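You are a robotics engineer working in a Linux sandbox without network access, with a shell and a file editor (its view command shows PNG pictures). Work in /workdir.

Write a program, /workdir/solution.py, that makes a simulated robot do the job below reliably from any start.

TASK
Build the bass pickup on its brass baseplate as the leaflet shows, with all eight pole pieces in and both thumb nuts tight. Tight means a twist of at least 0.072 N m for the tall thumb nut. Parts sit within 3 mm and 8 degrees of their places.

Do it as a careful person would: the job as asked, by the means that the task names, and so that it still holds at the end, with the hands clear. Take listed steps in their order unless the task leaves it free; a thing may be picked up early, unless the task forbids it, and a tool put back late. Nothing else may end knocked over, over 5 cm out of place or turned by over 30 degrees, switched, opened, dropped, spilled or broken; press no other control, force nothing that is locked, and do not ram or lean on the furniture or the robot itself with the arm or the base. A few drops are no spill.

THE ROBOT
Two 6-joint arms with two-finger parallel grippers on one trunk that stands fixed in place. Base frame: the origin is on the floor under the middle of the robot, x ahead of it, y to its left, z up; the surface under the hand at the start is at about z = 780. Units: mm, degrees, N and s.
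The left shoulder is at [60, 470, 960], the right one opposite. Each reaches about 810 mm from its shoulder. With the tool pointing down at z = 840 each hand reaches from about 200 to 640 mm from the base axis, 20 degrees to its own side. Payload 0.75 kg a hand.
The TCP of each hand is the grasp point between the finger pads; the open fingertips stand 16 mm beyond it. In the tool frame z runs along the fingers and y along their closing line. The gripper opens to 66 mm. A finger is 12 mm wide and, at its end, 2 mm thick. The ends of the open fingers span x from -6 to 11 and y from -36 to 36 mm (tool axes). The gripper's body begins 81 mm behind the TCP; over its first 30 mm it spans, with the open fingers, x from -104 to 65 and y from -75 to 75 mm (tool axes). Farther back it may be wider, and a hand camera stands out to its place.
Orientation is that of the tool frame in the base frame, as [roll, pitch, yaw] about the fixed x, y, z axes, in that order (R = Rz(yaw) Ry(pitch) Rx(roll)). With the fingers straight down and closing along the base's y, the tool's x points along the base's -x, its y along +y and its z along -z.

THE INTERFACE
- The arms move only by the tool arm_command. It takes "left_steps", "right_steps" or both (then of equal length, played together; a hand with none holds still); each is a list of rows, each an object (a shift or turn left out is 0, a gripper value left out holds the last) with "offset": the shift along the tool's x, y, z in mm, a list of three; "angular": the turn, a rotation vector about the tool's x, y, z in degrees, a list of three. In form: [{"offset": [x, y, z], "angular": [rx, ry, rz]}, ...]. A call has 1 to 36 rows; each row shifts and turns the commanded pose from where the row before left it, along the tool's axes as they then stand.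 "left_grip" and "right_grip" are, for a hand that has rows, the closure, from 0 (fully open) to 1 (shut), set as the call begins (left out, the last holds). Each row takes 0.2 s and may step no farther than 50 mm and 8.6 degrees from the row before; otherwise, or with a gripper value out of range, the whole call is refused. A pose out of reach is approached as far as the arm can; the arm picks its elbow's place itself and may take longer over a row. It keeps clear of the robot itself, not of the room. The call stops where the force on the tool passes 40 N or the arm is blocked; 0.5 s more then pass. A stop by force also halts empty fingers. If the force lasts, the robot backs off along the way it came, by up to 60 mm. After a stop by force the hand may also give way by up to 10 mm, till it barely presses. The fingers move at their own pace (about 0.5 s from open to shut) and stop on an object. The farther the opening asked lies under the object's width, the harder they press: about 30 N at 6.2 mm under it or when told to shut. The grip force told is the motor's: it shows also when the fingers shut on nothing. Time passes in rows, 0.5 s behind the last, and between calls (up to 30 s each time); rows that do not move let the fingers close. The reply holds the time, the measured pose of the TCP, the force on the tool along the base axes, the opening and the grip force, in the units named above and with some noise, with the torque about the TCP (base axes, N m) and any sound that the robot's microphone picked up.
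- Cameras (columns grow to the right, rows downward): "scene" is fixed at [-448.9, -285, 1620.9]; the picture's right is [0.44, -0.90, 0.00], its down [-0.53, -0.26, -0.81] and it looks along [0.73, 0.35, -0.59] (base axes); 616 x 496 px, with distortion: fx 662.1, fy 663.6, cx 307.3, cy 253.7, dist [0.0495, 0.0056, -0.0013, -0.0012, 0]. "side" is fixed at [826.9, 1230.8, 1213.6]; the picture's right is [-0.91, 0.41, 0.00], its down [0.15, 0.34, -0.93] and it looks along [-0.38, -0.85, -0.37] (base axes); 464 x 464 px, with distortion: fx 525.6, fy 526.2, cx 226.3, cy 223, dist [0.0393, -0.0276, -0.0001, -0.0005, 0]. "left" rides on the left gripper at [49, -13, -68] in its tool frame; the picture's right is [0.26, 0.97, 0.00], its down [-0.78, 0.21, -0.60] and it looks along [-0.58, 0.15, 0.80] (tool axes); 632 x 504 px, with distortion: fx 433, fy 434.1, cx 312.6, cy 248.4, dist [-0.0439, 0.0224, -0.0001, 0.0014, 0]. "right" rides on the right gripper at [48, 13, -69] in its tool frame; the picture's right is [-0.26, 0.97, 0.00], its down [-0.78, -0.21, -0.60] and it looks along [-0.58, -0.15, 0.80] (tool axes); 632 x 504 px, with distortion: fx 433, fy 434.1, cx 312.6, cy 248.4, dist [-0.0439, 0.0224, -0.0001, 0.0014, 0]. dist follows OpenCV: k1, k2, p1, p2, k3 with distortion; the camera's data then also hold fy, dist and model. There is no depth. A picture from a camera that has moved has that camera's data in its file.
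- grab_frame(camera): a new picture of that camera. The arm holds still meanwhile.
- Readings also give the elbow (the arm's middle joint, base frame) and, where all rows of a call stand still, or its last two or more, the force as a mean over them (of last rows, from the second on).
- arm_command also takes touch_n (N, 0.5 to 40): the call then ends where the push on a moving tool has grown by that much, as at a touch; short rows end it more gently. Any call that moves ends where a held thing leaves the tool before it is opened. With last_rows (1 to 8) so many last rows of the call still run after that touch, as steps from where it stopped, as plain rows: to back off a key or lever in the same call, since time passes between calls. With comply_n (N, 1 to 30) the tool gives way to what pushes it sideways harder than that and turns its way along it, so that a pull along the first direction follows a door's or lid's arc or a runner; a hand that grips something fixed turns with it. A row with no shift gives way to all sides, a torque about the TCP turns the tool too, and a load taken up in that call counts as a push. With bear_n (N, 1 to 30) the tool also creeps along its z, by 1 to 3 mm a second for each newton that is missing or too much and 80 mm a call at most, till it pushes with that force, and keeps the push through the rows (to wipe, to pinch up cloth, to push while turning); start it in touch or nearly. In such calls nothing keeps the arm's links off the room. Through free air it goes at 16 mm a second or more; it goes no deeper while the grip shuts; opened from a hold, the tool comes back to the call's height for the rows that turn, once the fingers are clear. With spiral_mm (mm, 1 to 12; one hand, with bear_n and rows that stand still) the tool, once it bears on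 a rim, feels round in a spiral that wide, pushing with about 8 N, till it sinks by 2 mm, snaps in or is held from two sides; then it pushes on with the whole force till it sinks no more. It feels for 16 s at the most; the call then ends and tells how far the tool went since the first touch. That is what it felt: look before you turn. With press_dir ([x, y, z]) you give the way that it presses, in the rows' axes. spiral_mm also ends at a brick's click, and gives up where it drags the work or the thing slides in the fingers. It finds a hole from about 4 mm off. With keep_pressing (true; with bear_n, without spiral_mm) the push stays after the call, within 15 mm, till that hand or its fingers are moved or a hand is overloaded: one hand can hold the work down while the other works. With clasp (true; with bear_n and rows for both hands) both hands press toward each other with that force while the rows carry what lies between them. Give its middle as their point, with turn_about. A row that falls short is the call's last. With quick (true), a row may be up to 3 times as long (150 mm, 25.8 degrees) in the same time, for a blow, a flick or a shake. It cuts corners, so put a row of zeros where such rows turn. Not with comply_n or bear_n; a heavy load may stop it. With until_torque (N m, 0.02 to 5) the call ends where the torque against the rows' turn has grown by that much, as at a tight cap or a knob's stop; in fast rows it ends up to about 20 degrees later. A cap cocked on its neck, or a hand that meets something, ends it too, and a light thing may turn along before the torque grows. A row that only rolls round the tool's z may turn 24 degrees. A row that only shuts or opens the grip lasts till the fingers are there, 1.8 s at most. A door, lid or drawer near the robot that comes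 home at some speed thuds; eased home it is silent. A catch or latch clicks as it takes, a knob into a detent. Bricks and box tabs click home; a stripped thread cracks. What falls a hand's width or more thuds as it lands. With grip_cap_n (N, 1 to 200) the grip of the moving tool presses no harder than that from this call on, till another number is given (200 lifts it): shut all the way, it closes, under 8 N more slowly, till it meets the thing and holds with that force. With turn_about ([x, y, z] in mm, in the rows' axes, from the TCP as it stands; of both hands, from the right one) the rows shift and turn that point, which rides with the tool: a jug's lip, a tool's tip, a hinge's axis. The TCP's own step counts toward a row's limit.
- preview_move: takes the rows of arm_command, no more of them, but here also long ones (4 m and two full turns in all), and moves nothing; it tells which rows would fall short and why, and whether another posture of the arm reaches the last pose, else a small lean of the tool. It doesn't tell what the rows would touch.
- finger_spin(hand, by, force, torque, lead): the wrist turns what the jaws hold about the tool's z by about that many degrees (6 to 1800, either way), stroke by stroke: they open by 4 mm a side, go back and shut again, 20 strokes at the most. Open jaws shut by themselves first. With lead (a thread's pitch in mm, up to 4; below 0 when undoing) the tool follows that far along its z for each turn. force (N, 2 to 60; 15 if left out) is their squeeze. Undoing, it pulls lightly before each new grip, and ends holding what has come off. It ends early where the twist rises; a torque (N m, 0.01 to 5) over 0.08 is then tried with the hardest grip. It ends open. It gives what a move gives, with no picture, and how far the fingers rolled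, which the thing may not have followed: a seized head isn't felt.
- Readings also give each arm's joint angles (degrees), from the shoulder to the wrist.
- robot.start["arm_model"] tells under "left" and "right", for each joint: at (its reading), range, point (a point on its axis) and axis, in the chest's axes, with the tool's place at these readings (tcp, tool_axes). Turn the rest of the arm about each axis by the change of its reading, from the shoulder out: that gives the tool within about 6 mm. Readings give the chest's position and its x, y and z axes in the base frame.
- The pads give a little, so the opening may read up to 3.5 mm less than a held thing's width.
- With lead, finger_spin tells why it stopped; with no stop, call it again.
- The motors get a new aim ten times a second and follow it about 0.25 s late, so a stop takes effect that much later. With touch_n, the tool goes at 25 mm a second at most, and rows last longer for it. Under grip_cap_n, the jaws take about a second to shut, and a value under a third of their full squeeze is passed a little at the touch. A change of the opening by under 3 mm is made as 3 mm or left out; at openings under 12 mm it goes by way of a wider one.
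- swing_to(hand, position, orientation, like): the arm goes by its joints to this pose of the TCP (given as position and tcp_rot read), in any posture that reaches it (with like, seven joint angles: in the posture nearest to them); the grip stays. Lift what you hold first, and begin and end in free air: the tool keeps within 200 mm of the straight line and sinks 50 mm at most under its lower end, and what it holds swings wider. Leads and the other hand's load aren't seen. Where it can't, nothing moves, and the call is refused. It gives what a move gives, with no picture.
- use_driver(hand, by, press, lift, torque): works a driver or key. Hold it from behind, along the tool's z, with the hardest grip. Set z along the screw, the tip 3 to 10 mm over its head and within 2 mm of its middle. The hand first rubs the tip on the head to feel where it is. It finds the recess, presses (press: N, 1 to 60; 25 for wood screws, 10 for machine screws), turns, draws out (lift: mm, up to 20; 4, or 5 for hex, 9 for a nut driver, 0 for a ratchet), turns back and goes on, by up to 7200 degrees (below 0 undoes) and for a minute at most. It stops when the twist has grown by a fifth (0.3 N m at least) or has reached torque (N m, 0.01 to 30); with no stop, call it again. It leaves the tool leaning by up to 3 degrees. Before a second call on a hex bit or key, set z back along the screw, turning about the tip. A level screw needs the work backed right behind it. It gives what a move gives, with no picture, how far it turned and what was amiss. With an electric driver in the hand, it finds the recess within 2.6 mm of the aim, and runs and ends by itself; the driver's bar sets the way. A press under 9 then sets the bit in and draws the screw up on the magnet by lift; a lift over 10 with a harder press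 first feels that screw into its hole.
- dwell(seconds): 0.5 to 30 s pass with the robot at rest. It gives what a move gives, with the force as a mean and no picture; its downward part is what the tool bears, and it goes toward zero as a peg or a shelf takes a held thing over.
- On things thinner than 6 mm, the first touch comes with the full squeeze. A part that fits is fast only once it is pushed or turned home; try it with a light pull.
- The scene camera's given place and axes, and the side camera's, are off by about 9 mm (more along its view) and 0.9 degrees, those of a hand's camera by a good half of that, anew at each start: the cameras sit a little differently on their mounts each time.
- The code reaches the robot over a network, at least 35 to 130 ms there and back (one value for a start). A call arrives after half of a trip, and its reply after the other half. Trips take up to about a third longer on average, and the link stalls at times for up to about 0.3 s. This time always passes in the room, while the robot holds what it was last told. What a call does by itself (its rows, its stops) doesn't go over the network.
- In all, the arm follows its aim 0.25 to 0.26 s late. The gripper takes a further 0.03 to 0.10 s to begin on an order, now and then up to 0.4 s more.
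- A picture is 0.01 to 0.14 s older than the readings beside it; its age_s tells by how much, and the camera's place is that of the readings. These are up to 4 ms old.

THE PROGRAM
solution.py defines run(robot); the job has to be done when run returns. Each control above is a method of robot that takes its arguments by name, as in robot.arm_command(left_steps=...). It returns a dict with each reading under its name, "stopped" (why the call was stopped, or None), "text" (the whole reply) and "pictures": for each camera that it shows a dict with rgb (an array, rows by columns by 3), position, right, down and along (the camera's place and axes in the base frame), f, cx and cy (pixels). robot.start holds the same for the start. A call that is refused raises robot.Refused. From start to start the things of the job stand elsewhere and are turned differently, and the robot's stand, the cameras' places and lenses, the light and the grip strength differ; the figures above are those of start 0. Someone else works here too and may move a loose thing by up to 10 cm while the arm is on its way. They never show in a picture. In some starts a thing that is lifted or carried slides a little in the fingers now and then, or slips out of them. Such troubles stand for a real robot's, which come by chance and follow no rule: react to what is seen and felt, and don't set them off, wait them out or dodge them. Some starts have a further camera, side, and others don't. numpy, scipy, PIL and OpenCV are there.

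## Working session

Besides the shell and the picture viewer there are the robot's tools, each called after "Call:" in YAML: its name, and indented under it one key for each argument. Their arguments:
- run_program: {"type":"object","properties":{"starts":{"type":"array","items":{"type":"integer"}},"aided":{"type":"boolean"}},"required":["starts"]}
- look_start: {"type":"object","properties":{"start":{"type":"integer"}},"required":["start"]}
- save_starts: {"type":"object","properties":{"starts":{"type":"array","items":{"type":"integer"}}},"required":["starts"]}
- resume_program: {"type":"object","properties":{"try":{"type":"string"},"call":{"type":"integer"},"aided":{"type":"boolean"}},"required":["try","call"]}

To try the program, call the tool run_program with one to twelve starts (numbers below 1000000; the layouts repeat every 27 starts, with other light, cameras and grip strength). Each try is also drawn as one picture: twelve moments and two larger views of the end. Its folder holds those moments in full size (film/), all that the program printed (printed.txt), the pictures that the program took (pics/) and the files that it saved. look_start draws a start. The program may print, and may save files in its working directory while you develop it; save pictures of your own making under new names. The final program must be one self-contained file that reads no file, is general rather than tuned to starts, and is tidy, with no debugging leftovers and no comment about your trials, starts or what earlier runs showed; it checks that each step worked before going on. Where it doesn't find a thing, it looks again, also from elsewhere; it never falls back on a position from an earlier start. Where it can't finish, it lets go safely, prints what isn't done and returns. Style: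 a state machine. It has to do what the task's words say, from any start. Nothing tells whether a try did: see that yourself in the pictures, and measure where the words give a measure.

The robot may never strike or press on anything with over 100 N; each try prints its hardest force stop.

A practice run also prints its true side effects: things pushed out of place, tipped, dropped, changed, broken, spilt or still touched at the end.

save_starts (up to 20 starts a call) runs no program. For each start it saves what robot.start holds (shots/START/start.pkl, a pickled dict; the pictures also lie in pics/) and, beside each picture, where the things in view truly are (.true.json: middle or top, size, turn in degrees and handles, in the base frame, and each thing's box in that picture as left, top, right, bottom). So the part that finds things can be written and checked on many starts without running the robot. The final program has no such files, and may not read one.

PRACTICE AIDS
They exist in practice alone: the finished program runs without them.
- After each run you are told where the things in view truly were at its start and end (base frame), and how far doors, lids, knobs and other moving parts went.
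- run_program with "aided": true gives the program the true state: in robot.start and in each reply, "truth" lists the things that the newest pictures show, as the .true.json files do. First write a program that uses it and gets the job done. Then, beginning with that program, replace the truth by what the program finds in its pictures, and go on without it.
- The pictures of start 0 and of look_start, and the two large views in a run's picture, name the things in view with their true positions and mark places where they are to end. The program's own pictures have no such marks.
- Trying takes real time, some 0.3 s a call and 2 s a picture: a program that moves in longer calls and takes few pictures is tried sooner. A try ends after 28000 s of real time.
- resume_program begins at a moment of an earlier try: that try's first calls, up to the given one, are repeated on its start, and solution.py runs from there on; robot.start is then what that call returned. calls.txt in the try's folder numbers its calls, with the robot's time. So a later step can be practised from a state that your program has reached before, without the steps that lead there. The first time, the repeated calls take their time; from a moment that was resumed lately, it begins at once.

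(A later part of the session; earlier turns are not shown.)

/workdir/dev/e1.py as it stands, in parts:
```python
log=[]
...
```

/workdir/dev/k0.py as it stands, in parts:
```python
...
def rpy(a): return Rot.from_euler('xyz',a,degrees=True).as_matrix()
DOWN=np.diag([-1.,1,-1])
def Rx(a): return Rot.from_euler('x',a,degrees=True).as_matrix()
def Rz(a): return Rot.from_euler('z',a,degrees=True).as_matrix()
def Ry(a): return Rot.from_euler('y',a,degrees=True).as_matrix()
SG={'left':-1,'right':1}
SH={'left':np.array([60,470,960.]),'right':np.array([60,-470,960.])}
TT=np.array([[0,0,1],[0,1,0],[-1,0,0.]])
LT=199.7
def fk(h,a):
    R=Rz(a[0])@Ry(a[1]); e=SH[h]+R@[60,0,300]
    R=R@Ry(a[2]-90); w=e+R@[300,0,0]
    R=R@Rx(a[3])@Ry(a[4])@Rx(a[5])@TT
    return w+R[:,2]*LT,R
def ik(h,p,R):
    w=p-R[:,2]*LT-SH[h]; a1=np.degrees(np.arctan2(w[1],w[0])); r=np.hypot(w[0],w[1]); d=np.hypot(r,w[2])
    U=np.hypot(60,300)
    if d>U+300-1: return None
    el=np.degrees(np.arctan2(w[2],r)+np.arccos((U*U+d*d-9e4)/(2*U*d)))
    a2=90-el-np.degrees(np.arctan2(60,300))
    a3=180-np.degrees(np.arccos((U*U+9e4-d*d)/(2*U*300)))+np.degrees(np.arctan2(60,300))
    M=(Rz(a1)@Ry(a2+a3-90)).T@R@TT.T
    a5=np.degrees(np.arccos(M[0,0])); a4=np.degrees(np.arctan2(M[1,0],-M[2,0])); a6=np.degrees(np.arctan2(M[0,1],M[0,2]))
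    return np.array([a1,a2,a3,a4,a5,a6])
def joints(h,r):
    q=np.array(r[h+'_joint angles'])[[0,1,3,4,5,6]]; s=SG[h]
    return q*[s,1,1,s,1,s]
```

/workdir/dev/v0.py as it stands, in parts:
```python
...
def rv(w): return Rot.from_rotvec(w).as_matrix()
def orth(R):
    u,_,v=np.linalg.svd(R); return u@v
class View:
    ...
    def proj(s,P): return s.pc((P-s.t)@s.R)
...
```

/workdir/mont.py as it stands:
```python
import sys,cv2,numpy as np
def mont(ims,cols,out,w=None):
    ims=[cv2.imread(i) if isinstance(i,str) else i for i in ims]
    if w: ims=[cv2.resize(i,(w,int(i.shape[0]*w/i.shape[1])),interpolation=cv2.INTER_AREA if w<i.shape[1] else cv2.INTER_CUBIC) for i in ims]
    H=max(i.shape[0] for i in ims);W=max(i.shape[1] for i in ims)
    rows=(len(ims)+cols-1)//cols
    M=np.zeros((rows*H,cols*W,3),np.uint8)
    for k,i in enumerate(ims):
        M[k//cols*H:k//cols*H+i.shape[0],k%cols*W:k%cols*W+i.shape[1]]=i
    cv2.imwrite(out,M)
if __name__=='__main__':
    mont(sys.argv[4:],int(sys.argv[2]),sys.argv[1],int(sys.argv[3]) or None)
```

```bash
cd /workdir; cat > dev/a4.py <<'E'
from v0 import *
from scipy.optimize import least_squares
F=pickle.load(open('dev/fit0.pkl','rb'))
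# reading model
def fk2(h,a,g):
    R=Rz(a[0])@Ry(a[1]); e=SH[h]+[g[0],0,g[1]]+R@[g[2],0,g[3]]
    R=R@Ry(a[2]-90); w=e+R@[g[4],0,0]
    R=R@Rx(a[3])@Ry(a[4])@Rx(a[5])@TT
    return w+R[:,2]*g[5]+R[:,0]*g[6],R
D=[(o[2],joints(o[2],o[9]),np.array(o[9][o[2]+'_position']),rpy(o[9][o[2]+'_tcp_rot'])) for o in F if o[3]=='view']
r=least_squares(lambda g:np.concatenate([fk2(h,a,g)[0]-p for h,a,p,R in D]),[0,0,60,300,300,200,0]); print(r.x,r.fun.reshape(-1,3).std(0))
print(np.std([np.degrees(Rot.from_matrix(fk2(h,a,r.x)[1]@R.T).as_rotvec()) for h,a,p,R in D],0))
for h in SG:
    X=[(rpy(o[9][h+'_tcp_rot']).T@(o[8]['position']+o[4]-o[9][h+'_position']),rpy(o[9][h+'_tcp_rot']).T@np.array([o[8][k] for k in('right','down','along')]).T,o[0]) for o in F if o[2]==h]
    for s in sorted({x[2] for x in X}):
        print(h,s,np.mean([x[0] for x in X if x[2]==s],0),np.std([x[0] for x in X if x[2]==s],0),np.round(orth(np.mean([x[1] for x in X if x[2]==s],0)),4).tolist())
E
python3 dev/a4.py; python3 - <<'E'
import pickle,numpy as np
from scipy.spatial.transform import Rotation as Rot
np.set_printoptions(suppress=True,linewidth=200,precision=2)
for s in range(0,40,5):
    d=pickle.load(open(f'/workdir/shots/{s}/start.pkl','rb'))
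    o=[]
    for h in('left','right'):
        R=Rot.from_euler('xyz',d[h+'_tcp_rot'],degrees=True).as_matrix(); p=d['pictures'][h]
        o+=[R.T@(p['position']-d[h+'_position']),R.T@p['along'],p['f'],p['cx'],p['rgb'].shape,p['dist'][:2]]
    print(s,*o)
E
```

```text
[ -0.04  -0.12  59.48 300.07 300.07 199.72  -0.02] [0.24 0.24 0.31]
[0.06 0.05 0.06]
left 0 [ 49.51 -12.63 -68.26] [0.55 0.86 0.27] [[0.2566, -0.7757, -0.5766], [0.9665, 0.2062, 0.1527], [0.0004, -0.5965, 0.8026]]
left 10 [ 47.64 -12.96 -68.94] [0.58 0.71 0.27] [[0.2561, -0.7758, -0.5767], [0.9666, 0.2056, 0.1527], [0.0001, -0.5966, 0.8025]]
right 3 [ 47.48  12.81 -69.16] [0.66 0.5  0.23] [[-0.2566, -0.776, -0.5762], [0.9665, -0.206, -0.1529], [-0.0001, -0.5962, 0.8029]]
right 9 [ 48.19  12.73 -69.33] [0.84 0.55 0.27] [[-0.2554, -0.776, -0.5767], [0.9668, -0.205, -0.1522], [-0.0001, -0.5964, 0.8027]]
0 [ 49.84 -12.18 -68.12] [-0.58  0.15  0.8 ] 433.0 312.6 (504, 632, 3) [-0.04  0.02] [ 46.55  12.98 -69.11] [-0.58 -0.15  0.8 ] 433.0 312.6 (504, 632, 3) [-0.04  0.02]
5 [ 48.31 -11.36 -69.22] [-0.58  0.15  0.8 ] 433.0 312.6 (504, 632, 3) [-0.04  0.02] [ 46.68  12.68 -69.12] [-0.58 -0.15  0.8 ] 433.0 312.6 (504, 632, 3) [-0.04  0.02]
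10 [ 47.   -13.56 -69.36] [-0.58  0.15  0.8 ] 433.0 312.6 (504, 632, 3) [-0.04  0.02] [ 48.84  13.02 -69.33] [-0.58 -0.15  0.8 ] 433.0 312.6 (504, 632, 3) [-0.04  0.02]
15 [ 47.03 -12.16 -69.55] [-0.58  0.15  0.8 ] 433.0 312.6 (504, 632, 3) [-0.04  0.02] [ 48.15  11.72 -69.06] [-0.58 -0.15  0.8 ] 433.0 312.6 (504, 632, 3) [-0.04  0.02]
20 [ 48.2  -12.22 -69.06] [-0.58  0.15  0.8 ] 433.0 312.6 (504, 632, 3) [-0.04  0.02] [ 46.97  12.94 -69.37] [-0.58 -0.15  0.8 ] 433.0 312.6 (504, 632, 3) [-0.04  0.02]
25 [ 48.72 -13.31 -69.1 ] [-0.58  0.15  0.8 ] 433.0 312.6 (504, 632, 3) [-0.04  0.02] [ 47.73  13.28 -69.09] [-0.58 -0.15  0.8 ] 433.0 312.6 (504, 632, 3) [-0.04  0.02]
30 [ 48.96 -12.29 -69.17] [-0.58  0.15  0.8 ] 433.0 312.6 (504, 632, 3) [-0.04  0.02] [ 46.95  13.64 -69.24] [-0.58 -0.15  0.8 ] 433.0 312.6 (504, 632, 3) [-0.04  0.02]
35 [ 48.58 -11.7  -69.17] [-0.58  0.15  0.8 ] 433.0 312.6 (504, 632, 3) [-0.04  0.02] [ 46.63  12.64 -68.91] [-0.58 -0.15  0.8 ] 433.0 312.6 (504, 632, 3) [-0.04  0.02]
```

```bash
cd /workdir; sed -i 's/\[60,0,300\]/[59.55,0,300]/; s/hypot(60,300)/hypot(59.55,300)/; s/arctan2(60,300)/arctan2(59.55,300)/g' dev/k0.py; cat > dev/a4.py <<'E'
from v0 import *
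from scipy.optimize import least_squares
F=pickle.load(open('dev/fit0.pkl','rb'))
for s in (0,3,9,10):
    G=[o for o in F if o[0]==s and o[3]=='view']; h=G[0][2]
    A=np.vstack([np.c_[rpy(o[9][h+'_tcp_rot']),np.eye(3)] for o in G]); b=np.concatenate([o[8]['position']+o[4]-o[9][h+'_position'] for o in G])
    x=np.linalg.lstsq(A,b,rcond=None)[0]; print(s,h,x,(A@x-b).reshape(-1,3).std(0))
    A=np.vstack([rpy(o[9][h+'_tcp_rot']) for o in G]);x=np.linalg.lstsq(A,b,rcond=None)[0]; print((A@x-b).reshape(-1,3)[:8].T)
E
python3 dev/a4.py
```

```text
0 left [ 49.26 -13.08 -68.23  -0.55   0.96  -0.19] [0.16 0.12 0.11]
[[ 0.78  0.36  0.31  0.54  0.15  0.18  0.2   0.26]
 [-1.21 -1.09 -1.02 -1.14 -0.8  -1.12 -1.05 -1.14]
 [ 0.29  0.15  0.31  0.29  0.13  0.23  0.21  0.4 ]]
3 right [ 47.76  12.64 -69.35  -0.65   0.66  -0.22] [0.17 0.13 0.15]
[[ 0.62  0.42  0.34  0.68  0.37  0.72  0.73  0.87]
 [-0.38 -0.72 -0.87 -0.69 -0.43 -0.79 -0.6  -0.75]
 [ 0.15  0.13  0.08  0.18 -0.   -0.11 -0.05 -0.31]]
9 right [ 47.78  12.69 -69.27   0.12  -1.03  -0.22] [0.17 0.17 0.15]
[[-0.21 -0.03 -0.08 -0.22  0.   -0.31  0.14 -0.11]
 [ 0.62  0.94  0.94  0.84  0.95  0.86  1.16  1.15]
 [ 0.26  0.27  0.28  0.36  0.23  0.46  0.38  0.45]]
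10 left [ 47.73 -12.7  -69.29   0.47  -0.92  -0.18] [0.15 0.15 0.15]
[[-0.65 -0.25 -0.31 -0.4  -0.54  0.15 -0.39 -0.59]
 [ 0.79  1.06  1.01  0.94  0.79  0.99  0.76  0.82]
 [ 0.03 -0.15 -0.07 -0.32 -0.44 -0.12 -0.26 -0.1 ]]
```

```bash
cd /workdir; cat > dev/a5.py <<'E'
from v0 import *
from scipy.optimize import least_squares
F=pickle.load(open('dev/fit0.pkl','rb'))
def mount(h):
    s=SG[h]; R=orth(np.array([[-.2562*s,-.7758,-.5766],[.9666,-.2057*s,-.1527*s],[0,-.5964,.8027]])); return np.array([48,12.8*s,-69.1]),R
def chain(h,a,dl=np.zeros(4)):
    R1=Rz(a[0]); R2=R1@Ry(a[1]); e=SH[h]+R2@[59.55+dl[0],0,300+dl[1]]; R3=R2@Ry(a[2]-90); w=e+R3@[300+dl[2],0,0]; R4=R3@Rx(a[3]); R5=R4@Ry(a[4]); R=R5@Rx(a[5])@TT
    return w+R[:,2]*(LT+dl[3]),R,np.array([[0,0,1],R1[:,1],R1[:,1],R3[:,0],R4[:,1],R5[:,0]]),np.array([SH[h],SH[h],e,w,w,w])
def torque(h,a):
    p,R,ax,o=chain(h,a)
    ms=[(.79,o[1]+.69*(o[2]-o[1]),2),(.32,o[2]+.35*(o[3]-o[2]),3),(.41,o[2]+.84*(o[3]-o[2]),4),(.115,o[3]+R[:,2]*47,5),(.6,o[3]+R@[-8,0,105],6)]
    return np.array([sum(m*ax[j]@np.cross(c-o[j],[0,0,-9.81e-3]) for m,c,k in ms if j<k) for j in range(6)])
def readq(h,r):
    a=joints(h,r); p=np.array(r[h+'_position']); Rr=rpy(r[h+'_tcp_rot'])
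    P,R,ax,o=chain(h,a); J=np.r_[np.cross(ax,P-o).T*np.pi/180/.12,ax.T/.04,np.eye(6)/.035]
    return a+np.linalg.lstsq(J,np.r_[(p-P)/.12,np.degrees(Rot.from_matrix(Rr@R.T).as_rotvec())/.04,np.zeros(6)],rcond=None)[0]
def run(s,use):
    L=pickle.load(open(f'runs/005_start{s}/log.pkl','rb')); h=L[0][2]; S=[]; 
    qs=[]; 
    for e in L:
        if e[0]=='move' and e[1]==h: qs.append((readq(h,e[5]),ik(h,e[3],e[4])))
        if e[0]=='pic': S.append((qs[-1][0],np.sign(qs[-1][0]-qs[-2][0]),qs[-1][1]-qs[-1][0]))
    G=[o for o in F if o[0]==s]; mp,mR=mount(h); T=[torque(h,x[0]) for x in S]
    names=dict(off=6,mt=3,mr=3,bt=3,br=3,comp=6,dir=6,gain=6,dl=4,err=6,sgn=6,sin=6,cos=6)
    def un(x):
        d={k:np.zeros(n) for k,n in names.items()}; i=0
        for k in use: d[k]=x[i:i+names[k]]; i+=names[k]
        return d
    def res(x,raw=False):
        d=un(x); out=[]
        for o,(q,dr,er),tq in zip(G,S,T):
            p,R,_,_=chain(h,q+d['off']+d['comp']*tq+d['dir']*dr+d['gain']*q/100+d['err']*er+d['sgn']*np.tanh(tq/.05)+d['sin']*np.sin(np.radians(q))+d['cos']*np.cos(np.radians(q)),d['dl'])
            Rb=rv(np.radians(d['br'])); t=Rb@(p+R@(mp+d['mt'])-SH[h])+SH[h]+d['bt']-o[4]; Rc=Rb@R@rv(np.radians(d['mr']))@mR
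            e=np.r_[t-o[6],Rot.from_matrix(Rc@o[5].T).as_rotvec()]
            out.append(np.r_[e[:3],np.degrees(e[3:])])
        out=np.array(out)
        return out if raw else np.r_[(out/[.3,.3,.3,.08,.08,.08]).ravel(),x/5]
    r=least_squares(res,np.zeros(sum(names[k] for k in use)),loss='soft_l1'); e=res(r.x,True)
    print(s,use,'rms',np.sqrt((e[:30]**2).mean(0)),'steps',e[30:].std(0)); return un(r.x),e
if __name__=='__main__':
  for use in (['off','mt','mr'],['off','mt','mr','comp'],['off','mt','mr','comp','bt','br'],['off','mt','mr','comp','dir'],['off','mt','mr','comp','sgn'],['off','mt','mr','comp','err'],['off','mt','mr','comp','gain']):
    for s in (0,3):
        d,e=run(s,use); print('    ',*[f'{k} {d[k]}' for k in use])
E
time python3 dev/a5.py
```

```text
0 ['off', 'mt', 'mr'] rms [0.6  0.58 0.44 0.18 0.28 0.13] steps [0.1  0.17 0.13 0.04 0.03 0.03]
     off [ 1.52  0.22 -0.78 -3.17  1.82  0.69] mt [-5.39  2.36 -3.94] mr [ 0.82  0.22 -0.24]
3 ['off', 'mt', 'mr'] rms [1.64 3.   4.74 0.13 0.86 0.22] steps [0.13 0.2  0.12 0.02 0.03 0.02]
     off [-0.3   0.77 -1.23 -0.46  2.1  -1.94] mt [-3.82 -1.56  2.49] mr [ 0.15 -0.03 -1.3 ]
0 ['off', 'mt', 'mr', 'comp'] rms [0.56 0.63 0.36 0.21 0.24 0.13] steps [0.09 0.17 0.12 0.04 0.03 0.03]
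     off [ 1.51  0.44 -0.82 -3.16  1.8   0.68] mt [-5.36  2.36 -4.21] mr [ 0.84  0.23 -0.24] comp [-0.   -0.03  0.01 -0.4   0.15  0.97]
3 ['off', 'mt', 'mr', 'comp'] rms [1.57 3.   4.7  0.2  0.89 0.16] steps [0.13 0.2  0.12 0.02 0.02 0.02]
     off [-0.29  1.39 -1.6  -0.48  1.93 -1.92] mt [-3.77 -1.52  2.  ] mr [ 0.11 -0.02 -1.31] comp [ 0.   -0.08  0.11 -0.62  0.48  2.57]
0 ['off', 'mt', 'mr', 'comp', 'bt', 'br'] rms [0.2  0.27 0.22 0.06 0.06 0.05] steps [0.09 0.17 0.13 0.04 0.02 0.03]
     off [ 0.46  0.38 -0.33 -2.88  1.5   0.21] mt [-5.59  1.98 -2.89] mr [ 0.78  0.15 -0.45] comp [ 0.   -0.   -0.02  0.32  0.23  0.65] bt [3.45 2.24 2.1 ] br [-0.35 -0.03  0.46]
3 ['off', 'mt', 'mr', 'comp', 'bt', 'br'] rms [1.46 2.9  4.61 0.08 0.8  0.05] steps [0.13 0.17 0.12 0.02 0.02 0.02]
     off [ 0.09  0.03  0.21 -0.43  1.39 -1.51] mt [-3.76 -1.12  4.13] mr [ 0.18 -0.04 -1.25] comp [-0.    0.    0.03  0.22  0.1   2.26] bt [6.38 0.39 2.41] br [-0.   -0.12  0.09]
0 ['off', 'mt', 'mr', 'comp', 'dir'] rms [0.55 0.64 0.35 0.21 0.24 0.13] steps [0.1  0.16 0.14 0.04 0.02 0.03]
     off [ 1.51  0.46 -0.82 -3.17  1.79  0.7 ] mt [-5.37  2.37 -4.26] mr [ 0.84  0.23 -0.23] comp [ 0.   -0.03  0.01 -0.35  0.13  1.9 ] dir [-0.01  0.   -0.    0.   -0.01 -0.03]
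3 ['off', 'mt', 'mr', 'comp', 'dir'] rms [1.55 2.98 4.71 0.2  0.89 0.16] steps [0.13 0.17 0.17 0.02 0.02 0.03]
     off [-0.29  1.42 -1.55 -0.48  1.92 -1.93] mt [-3.77 -1.53  1.95] mr [ 0.11 -0.02 -1.31] comp [ 0.   -0.08  0.1  -0.64  0.48  2.39] dir [-0.01  0.01  0.01  0.    0.01  0.02]
0 ['off', 'mt', 'mr', 'comp', 'sgn'] rms [0.56 0.63 0.35 0.21 0.24 0.13] steps [0.09 0.17 0.12 0.04 0.03 0.03]
     off [ 1.51  0.22 -0.41 -3.16  1.8   0.69] mt [-5.37  2.36 -4.22] mr [ 0.84  0.23 -0.24] comp [ 0.   -0.03  0.01 -0.6   0.05  0.12] sgn [-0.    0.22 -0.41  0.03  0.02  0.04]
3 ['off', 'mt', 'mr', 'comp', 'sgn'] rms [1.59 3.02 4.7  0.2  0.88 0.15] steps [0.13 0.2  0.12 0.02 0.02 0.02]
     off [-0.29  0.71 -0.87 -0.46  1.9  -1.93] mt [-3.75 -1.53  1.94] mr [ 0.11 -0.01 -1.3 ] comp [-0.   -0.08  0.16 -0.57 -0.13 -1.1 ] sgn [-0.    0.71 -0.87  0.    0.14  0.19]
0 ['off', 'mt', 'mr', 'comp', 'err'] rms [0.58 0.63 0.39 0.2  0.24 0.13] steps [0.11 0.19 0.11 0.04 0.02 0.02]
     off [ 1.51  0.43 -0.82 -3.11  1.81  0.68] mt [-5.38  2.36 -4.11] mr [ 0.83  0.23 -0.25] comp [ 0.   -0.03  0.01 -0.34  0.18  0.7 ] err [0.05 0.02 0.03 0.12 0.02 0.07]
3 ['off', 'mt', 'mr', 'comp', 'err'] rms [1.53 2.97 4.72 0.2  0.88 0.15] steps [0.15 0.23 0.12 0.02 0.03 0.02]
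     off [-0.29  1.39 -1.5  -0.49  1.93 -1.92] mt [-3.76 -1.5   2.14] mr [ 0.13 -0.02 -1.32] comp [-0.   -0.08  0.08 -0.51  0.47  1.95] err [ 0.12  0.01 -0.03  0.15 -0.1   0.13]
0 ['off', 'mt', 'mr', 'comp', 'gain'] rms [0.47 0.8  0.33 0.2  0.22 0.13] steps [0.09 0.17 0.12 0.04 0.03 0.03]
     off [ 1.45  0.94  0.18 -3.19  1.94  0.67] mt [-5.21  2.27 -4.73] mr [ 0.85  0.24 -0.22] comp [-0.   -0.11 -0.1  -1.37  0.07  3.53] gain [-0.16  0.12 -0.61 -0.6  -0.41 -0.  ]
3 ['off', 'mt', 'mr', 'comp', 'gain'] rms [1.49 2.96 4.74 0.17 0.89 0.18] steps [0.13 0.2  0.12 0.02 0.02 0.02]
     off [ 0.35  1.5  -1.47 -0.49  1.23 -1.9 ] mt [-3.67 -1.44 -0.18] mr [ 0.1  -0.02 -1.33] comp [ 0.   -0.04  0.02 -0.58  0.9   7.18] gain [-1.35 -0.39  0.16  0.04  0.72 -0.1 ]
real	0m40.080s
user	0m39.956s
sys	0m0.259s
```

```bash
cd /workdir; cat > dev/a6.py <<'E'
from a5 import *
import a5
base=['off','mt','mr','bt','br']
for s in (0,3,9,10):
    d,e=run(s,base); print('    ',*[f'{k} {d[k]}' for k in base]); bad=np.where(np.abs(e[:,:3]).max(1)>1.5)[0]; print('bad',bad,'mad',1.48*np.median(np.abs(e[:30]),0))
    for x in ('comp','gain','dl','dir','err'):
        d,e=run(s,base+[x]); print('      ',x,d[x],'mad',1.48*np.median(np.abs(e[:30]),0))
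E
time python3 dev/a6.py | grep -v "rms" 
```

```text
     off [ 0.46  0.25 -0.39 -2.89  1.52  0.21] mt [-5.55  1.98 -3.2 ] mr [ 0.77  0.16 -0.46] bt [3.46 2.24 1.8 ] br [-0.26  0.07  0.46]
bad [] mad [0.17 0.27 0.23 0.05 0.06 0.04]
       comp [-0.   -0.   -0.02  0.32  0.23  0.65] mad [0.17 0.23 0.18 0.06 0.05 0.06]
       gain [-0.03 -0.07 -0.03 -0.07 -0.09  0.  ] mad [0.19 0.25 0.21 0.05 0.05 0.05]
       dl [ 0.1  -0.08 -0.02 -1.62] mad [0.17 0.28 0.23 0.05 0.06 0.04]
       dir [-0.   -0.01 -0.   -0.   -0.01 -0.02] mad [0.17 0.27 0.19 0.06 0.06 0.05]
       err [ 0.01 -0.01 -0.01  0.01 -0.03  0.02] mad [0.19 0.26 0.17 0.06 0.06 0.05]
     off [ 0.09 -0.14  0.25 -0.44  1.44 -1.51] mt [-3.73 -1.12  3.87] mr [ 0.18 -0.04 -1.25] bt [6.32 0.33 2.05] br [-0.15  0.03  0.09]
bad [26 29] mad [0.19 0.28 0.31 0.08 0.08 0.08]
       comp [0.   0.   0.03 0.22 0.1  2.26] mad [0.21 0.29 0.26 0.07 0.09 0.05]
       gain [ 0.2  -0.02 -0.16 -0.14 -0.22  0.05] mad [0.2  0.27 0.25 0.08 0.09 0.06]
       dl [-0.07 -0.02 -0.26  1.86] mad [0.19 0.29 0.29 0.08 0.08 0.08]
       dir [-0.01 -0.01 -0.01  0.   -0.    0.01] mad [0.18 0.3  0.29 0.08 0.08 0.08]
       err [ 0.03 -0.   -0.01  0.05 -0.    0.02] mad [0.21 0.31 0.29 0.08 0.08 0.08]
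     off [ 0.34  0.69 -0.59 -2.19  0.19 -0.25] mt [-3.95  1.34  6.65] mr [-0.42 -0.45 -2.2 ] bt [-2.63  2.29  0.61] br [-0.1  -0.34  0.34]
bad [] mad [0.24 0.27 0.25 0.07 0.09 0.06]
       comp [ 0.   -0.01  0.07  0.35  0.1   1.91] mad [0.21 0.24 0.28 0.06 0.09 0.04]
       gain [ 0.11 -0.12 -0.11 -0.18 -0.07  0.04] mad [0.21 0.27 0.25 0.06 0.08 0.05]
       dl [ 0.19 -0.22  0.37  3.41] mad [0.2  0.26 0.27 0.08 0.09 0.06]
       dir [ 0.01 -0.   -0.   -0.01  0.    0.01] mad [0.25 0.24 0.26 0.07 0.09 0.07]
       err [ 0.    0.    0.01 -0.    0.02 -0.06] mad [0.23 0.28 0.23 0.07 0.08 0.06]
     off [-0.15 -0.05 -0.45  0.69  1.45 -1.87] mt [ 2.87 -3.22  0.04] mr [-0.25  0.58 -0.04] bt [ 3.01 -0.39  0.78] br [ 0.1   0.17 -0.15]
bad [] mad [0.28 0.24 0.22 0.06 0.03 0.05]
       comp [ 0.   -0.    0.01  0.24  0.05  1.68] mad [0.3  0.24 0.22 0.06 0.04 0.04]
       gain [ 0.18 -0.01 -0.03 -0.17 -0.05  0.01] mad [0.24 0.29 0.22 0.07 0.03 0.06]
       dl [0.09 0.12 0.12 0.06] mad [0.26 0.28 0.21 0.06 0.03 0.05]
       dir [-0.   -0.01 -0.   -0.   -0.01  0.  ] mad [0.29 0.22 0.21 0.06 0.03 0.05]
       err [-0.01 -0.01 -0.01 -0.03 -0.04  0.02] mad [0.32 0.2  0.22 0.07 0.04 0.04]
real	1m5.366s
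user	1m5.260s
sys	0m0.268s
```

```bash
cd /workdir
python3 - <<'E'
import cv2,numpy as np
from mont import mont
def z(f,x0,y0,w,h,k):
    a=cv2.imread(f)[y0:y0+h,x0:x0+w]; a=(255*(a/255.)**.55).astype(np.uint8); a=cv2.resize(a,None,fx=k,fy=k,interpolation=cv2.INTER_CUBIC)
    for x in range((x0+19)//20*20,x0+w,20): cv2.putText(a,str(x),(int((x-x0+.5)*k)-10,12),0,.4,(0,0,255)); cv2.line(a,(int((x-x0+.5)*k),14),(int((x-x0+.5)*k),22),(0,0,255))
    for y in range((y0+19)//20*20,y0+h,20): cv2.putText(a,str(y),(10,int((y-y0+.5)*k)+4),0,.4,(0,0,255)); cv2.line(a,(0,int((y-y0+.5)*k)),(8,int((y-y0+.5)*k)),(0,0,255))
    return a
d='runs/004_start0/pics/'
mont([z(d+'010_left.png',0,60,632,300,1.5),z(d+'013_left.png',0,60,632,300,1.5),z(d+'015_left.png',0,60,632,300,1.5),z(d+'015_left.png',230,100,210,100,4.5)],2,'v/a.png')
E
```

```text
(no output)
```

View /workdir/v/a.png

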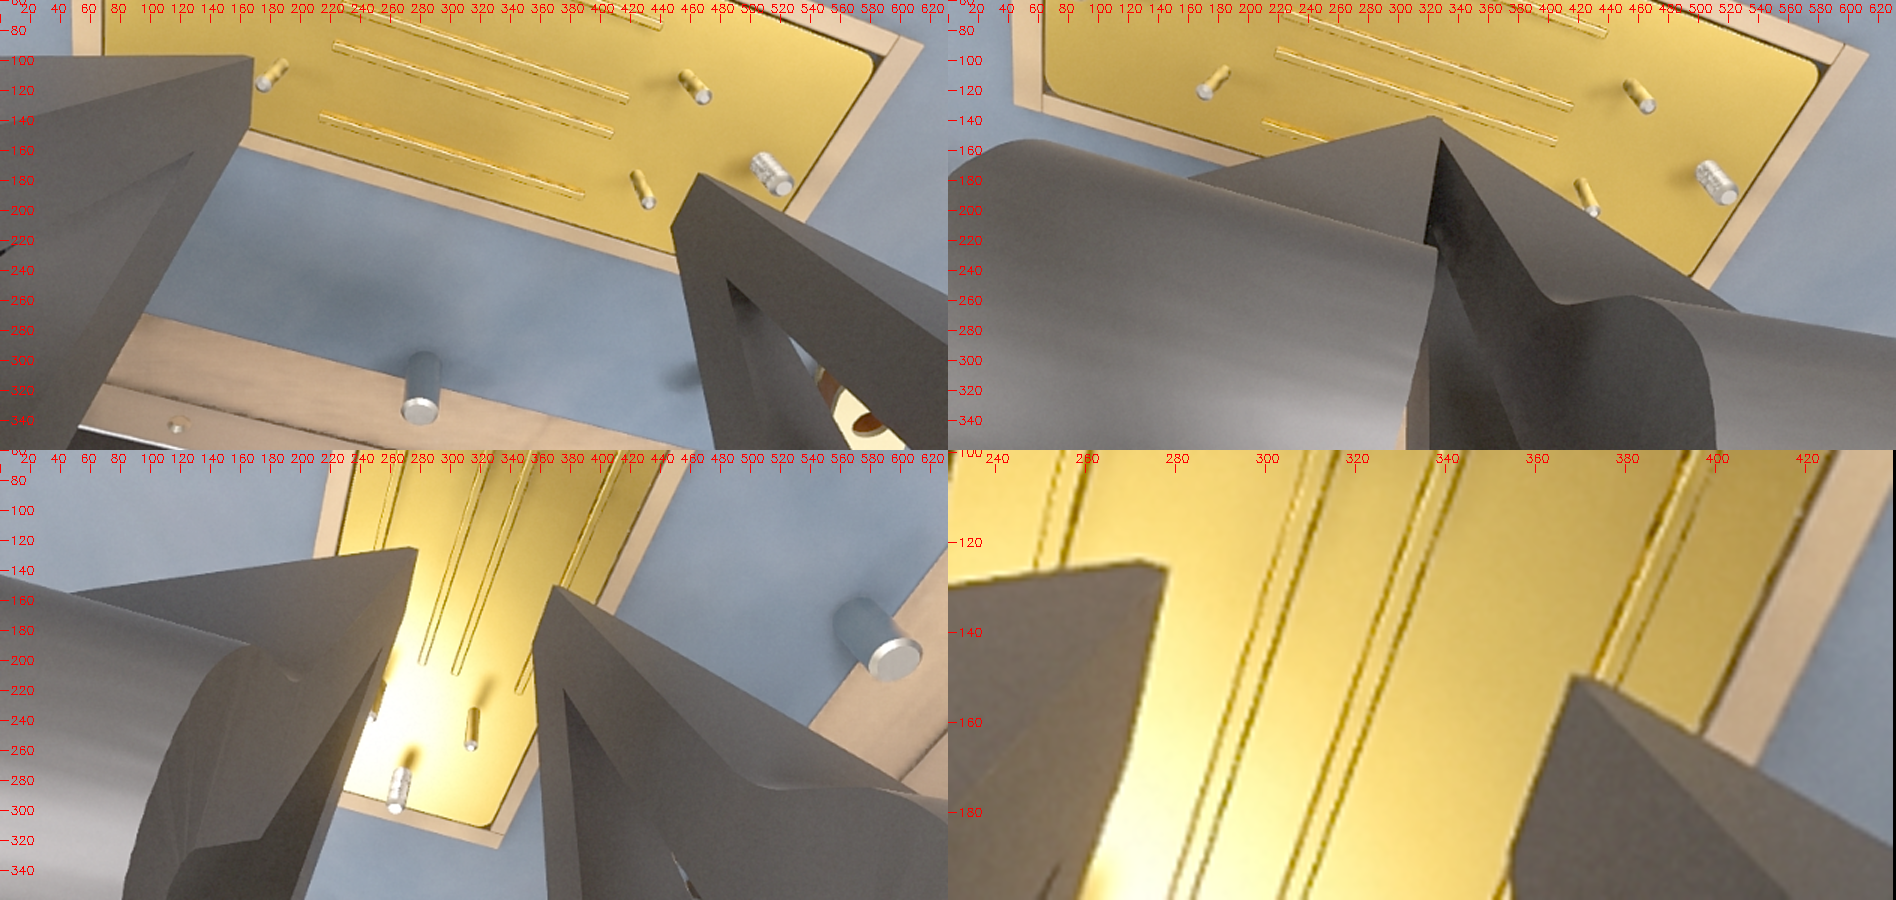

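```bash
cd /workdir; cat > dev/a7.py <<'E'
from v0 import *
import warnings; warnings.simplefilter('ignore')
F=pickle.load(open('dev/fit0.pkl','rb'))
def views(s):
    V=[]
    for o in F:
        if o[0]==s and o[1]<31 and (s,o[1]) not in((3,26),(3,29)):
            v=View(o[8]); v.R,v.t=o[5:7]; v.free[:]=True; V.append(v)
    return V
def best(V,c,yaw,hx,hy,z,res=.125,n=1,dirn=None):
    X,Y=np.meshgrid(np.arange(-hx,hx,res),np.arange(-hy,hy,res)); P=np.stack([X,-Y,0*X],-1)@Rz(yaw).T+[c[0],c[1],z]
    C=[]
    for v in V:
        vv=View.__new__(View); u=v.proj(P[::20,::20]); 
        if u.min()<0 or u[...,0].max()>631 or u[...,1].max()>503: continue
        if ((u[...,1]>100)&((u[...,0]<170-(u[...,1]-130)*.4)|(u[...,0]>450+(u[...,1]-200)*.1))).any(): continue
        d=v.t-[c[0],c[1],z]; C.append((np.linalg.norm(d)**2/d[2],v))
    C.sort(key=lambda c:c[0]); out=[]
    for _,v in C[:n]:
        u=v.proj(P).astype(np.float32); a=cv2.remap(v.rgb,u[...,0],u[...,1],cv2.INTER_CUBIC)[...,::-1]; a=(255*(a/255.)**.7).astype(np.uint8)
        for x in range(-int(hx)//5*5+5,int(hx),5): p=int((x+hx)/res); cv2.line(a,(p,0),(p,8),(0,0,255)); cv2.putText(a,str(x),(p-10,20),0,.35,(0,0,255))
        for y in range(-int(hy)//5*5+5,int(hy),5): p=int((hy-y)/res); cv2.line(a,(0,p),(8,p),(0,0,255)); cv2.putText(a,str(y),(10,p+4),0,.35,(0,0,255))
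        cv2.putText(a,str(((v.t-[c[0],c[1],z])@Rz(yaw)).round()),(40,40),0,.5,(0,0,255))
        out.append(a)
    return out
if __name__=='__main__':
    V9,V10,V3=views(9),views(10),views(3)
    I=best(V10,(-105,47),2,52,15,805,n=2)+best(V3,(40,-185),-90,78,30,815.5,res=1/6,n=2)+best(V10,(0,0),-90,78,30,797,res=1/6,n=2)
    mont(I,2,'v/a.png')
E
python3 dev/a7.py
```

```text
(no output)
```

View /workdir/v/a.png

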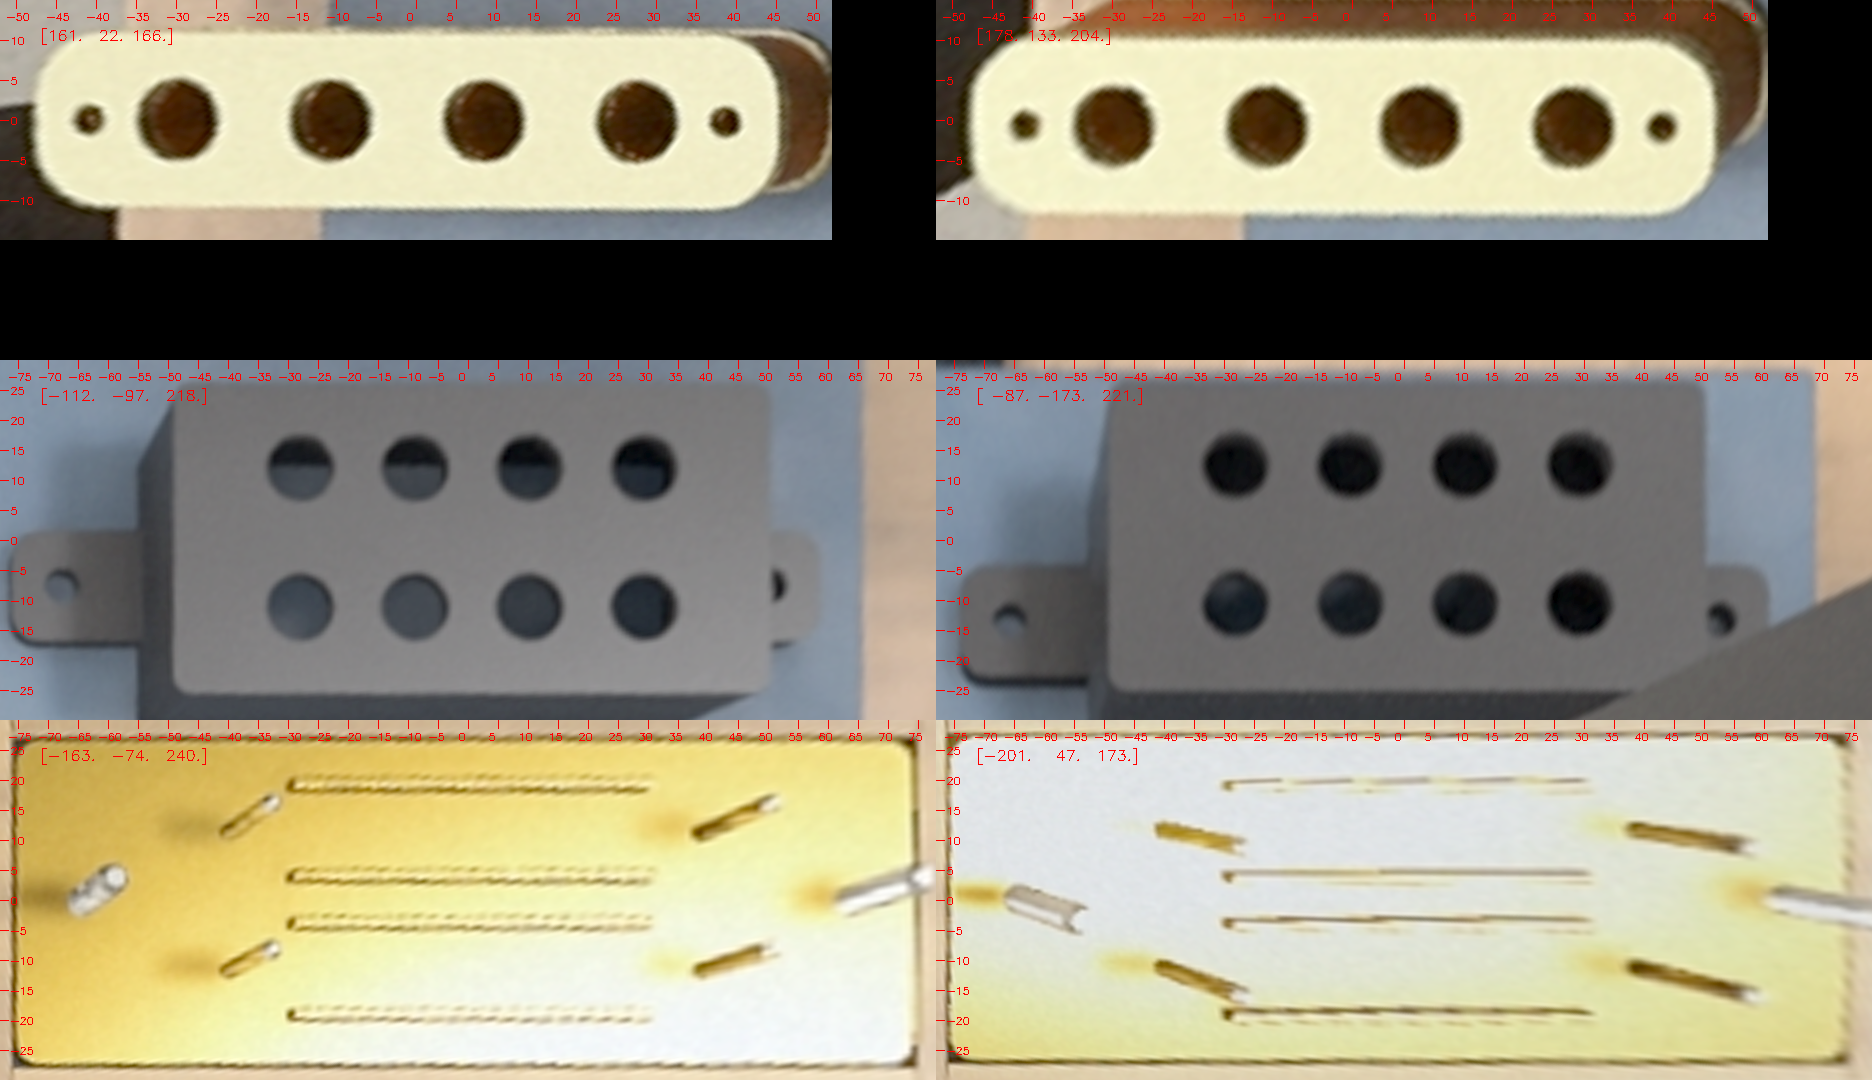

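```bash
cd /workdir; cat > dev/a8.py <<'E'
from a5 import *
d,e=run(0,['off','mt','mr','bt','br'])
mp,mR=mount('left'); L=pickle.load(open('runs/004_start0/log.pkl','rb'))
v=View(L[3][1]['pictures']['left']); v.t=mp+d['mt']; v.R=rv(np.radians(d['mr']))@mR
def tri(obs):
    f=lambda x:np.concatenate([v.proj(np.array([x[0],s*(g/2+x[1])+x[3],x[2]]))-u for s,g,u in obs])
    r=least_squares(f,[0,0,10,0]); print(r.x,r.fun)
tri([(-1,66,(168.5,98.5)),(1,66,(466,175)),(-1,20.1,(278,125.5)),(1,20.1,(368,149))])
tri([(-1,66,(166.5,143)),(1,66,(447,211)),(-1,20.1,(269,166)),(1,20.1,(354,187))])
tri([(-1,66,(129,160)),(1,66,(485,245)),(-1,20.1,(254,190)),(1,20.1,(376,219))])
def onplane(u,y):
    dd=v.ray([u])[0]; return v.t+dd*(y-v.t[1])/dd[1]
print('inner far edge',onplane((50,350),-33),onplane((477,358),33),'inner near edge',onplane((632,312),33),onplane((530,290),33))
E
python3 dev/a8.py; python3 - <<'E'
import cv2,numpy as np
from mont import mont
def z(f,x0,y0,w,h,k):
    a=cv2.imread(f)[y0:y0+h,x0:x0+w]; a=(255*(a/255.)**.6).astype(np.uint8); return cv2.resize(a,None,fx=k,fy=k,interpolation=cv2.INTER_CUBIC)
mont([z('shots/2/pics/000_scene.png',330,30,200,230,3),z('shots/5/pics/000_scene.png',250,0,200,230,3),z('shots/9/pics/000_scene.png',100,80,200,230,3)],3,'v/a.png')
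E
```

```text
0 ['off', 'mt', 'mr', 'bt', 'br'] rms [0.21 0.27 0.24 0.07 0.06 0.05] steps [0.09 0.17 0.13 0.04 0.02 0.03]
[ 8.68 -0.1  15.59 -0.16] [-0.09 -1.7  -0.91  0.94  0.52  0.19  0.42  0.69]
[-1.27 -0.07 16.16  0.02] [-0.19 -2.12 -0.98  0.46  0.59  0.67  0.52  1.11]
[ 2.31  1.87 -1.74  0.11] [-0.42 -0.8  -0.99  0.82  0.73 -0.31  0.62  0.41]
inner far edge [ -9.05 -33.   -35.51] [ -8.93  33.   -21.61] inner near edge [ 18.58  33.   -36.94] [  8.07  33.   -21.84]
```

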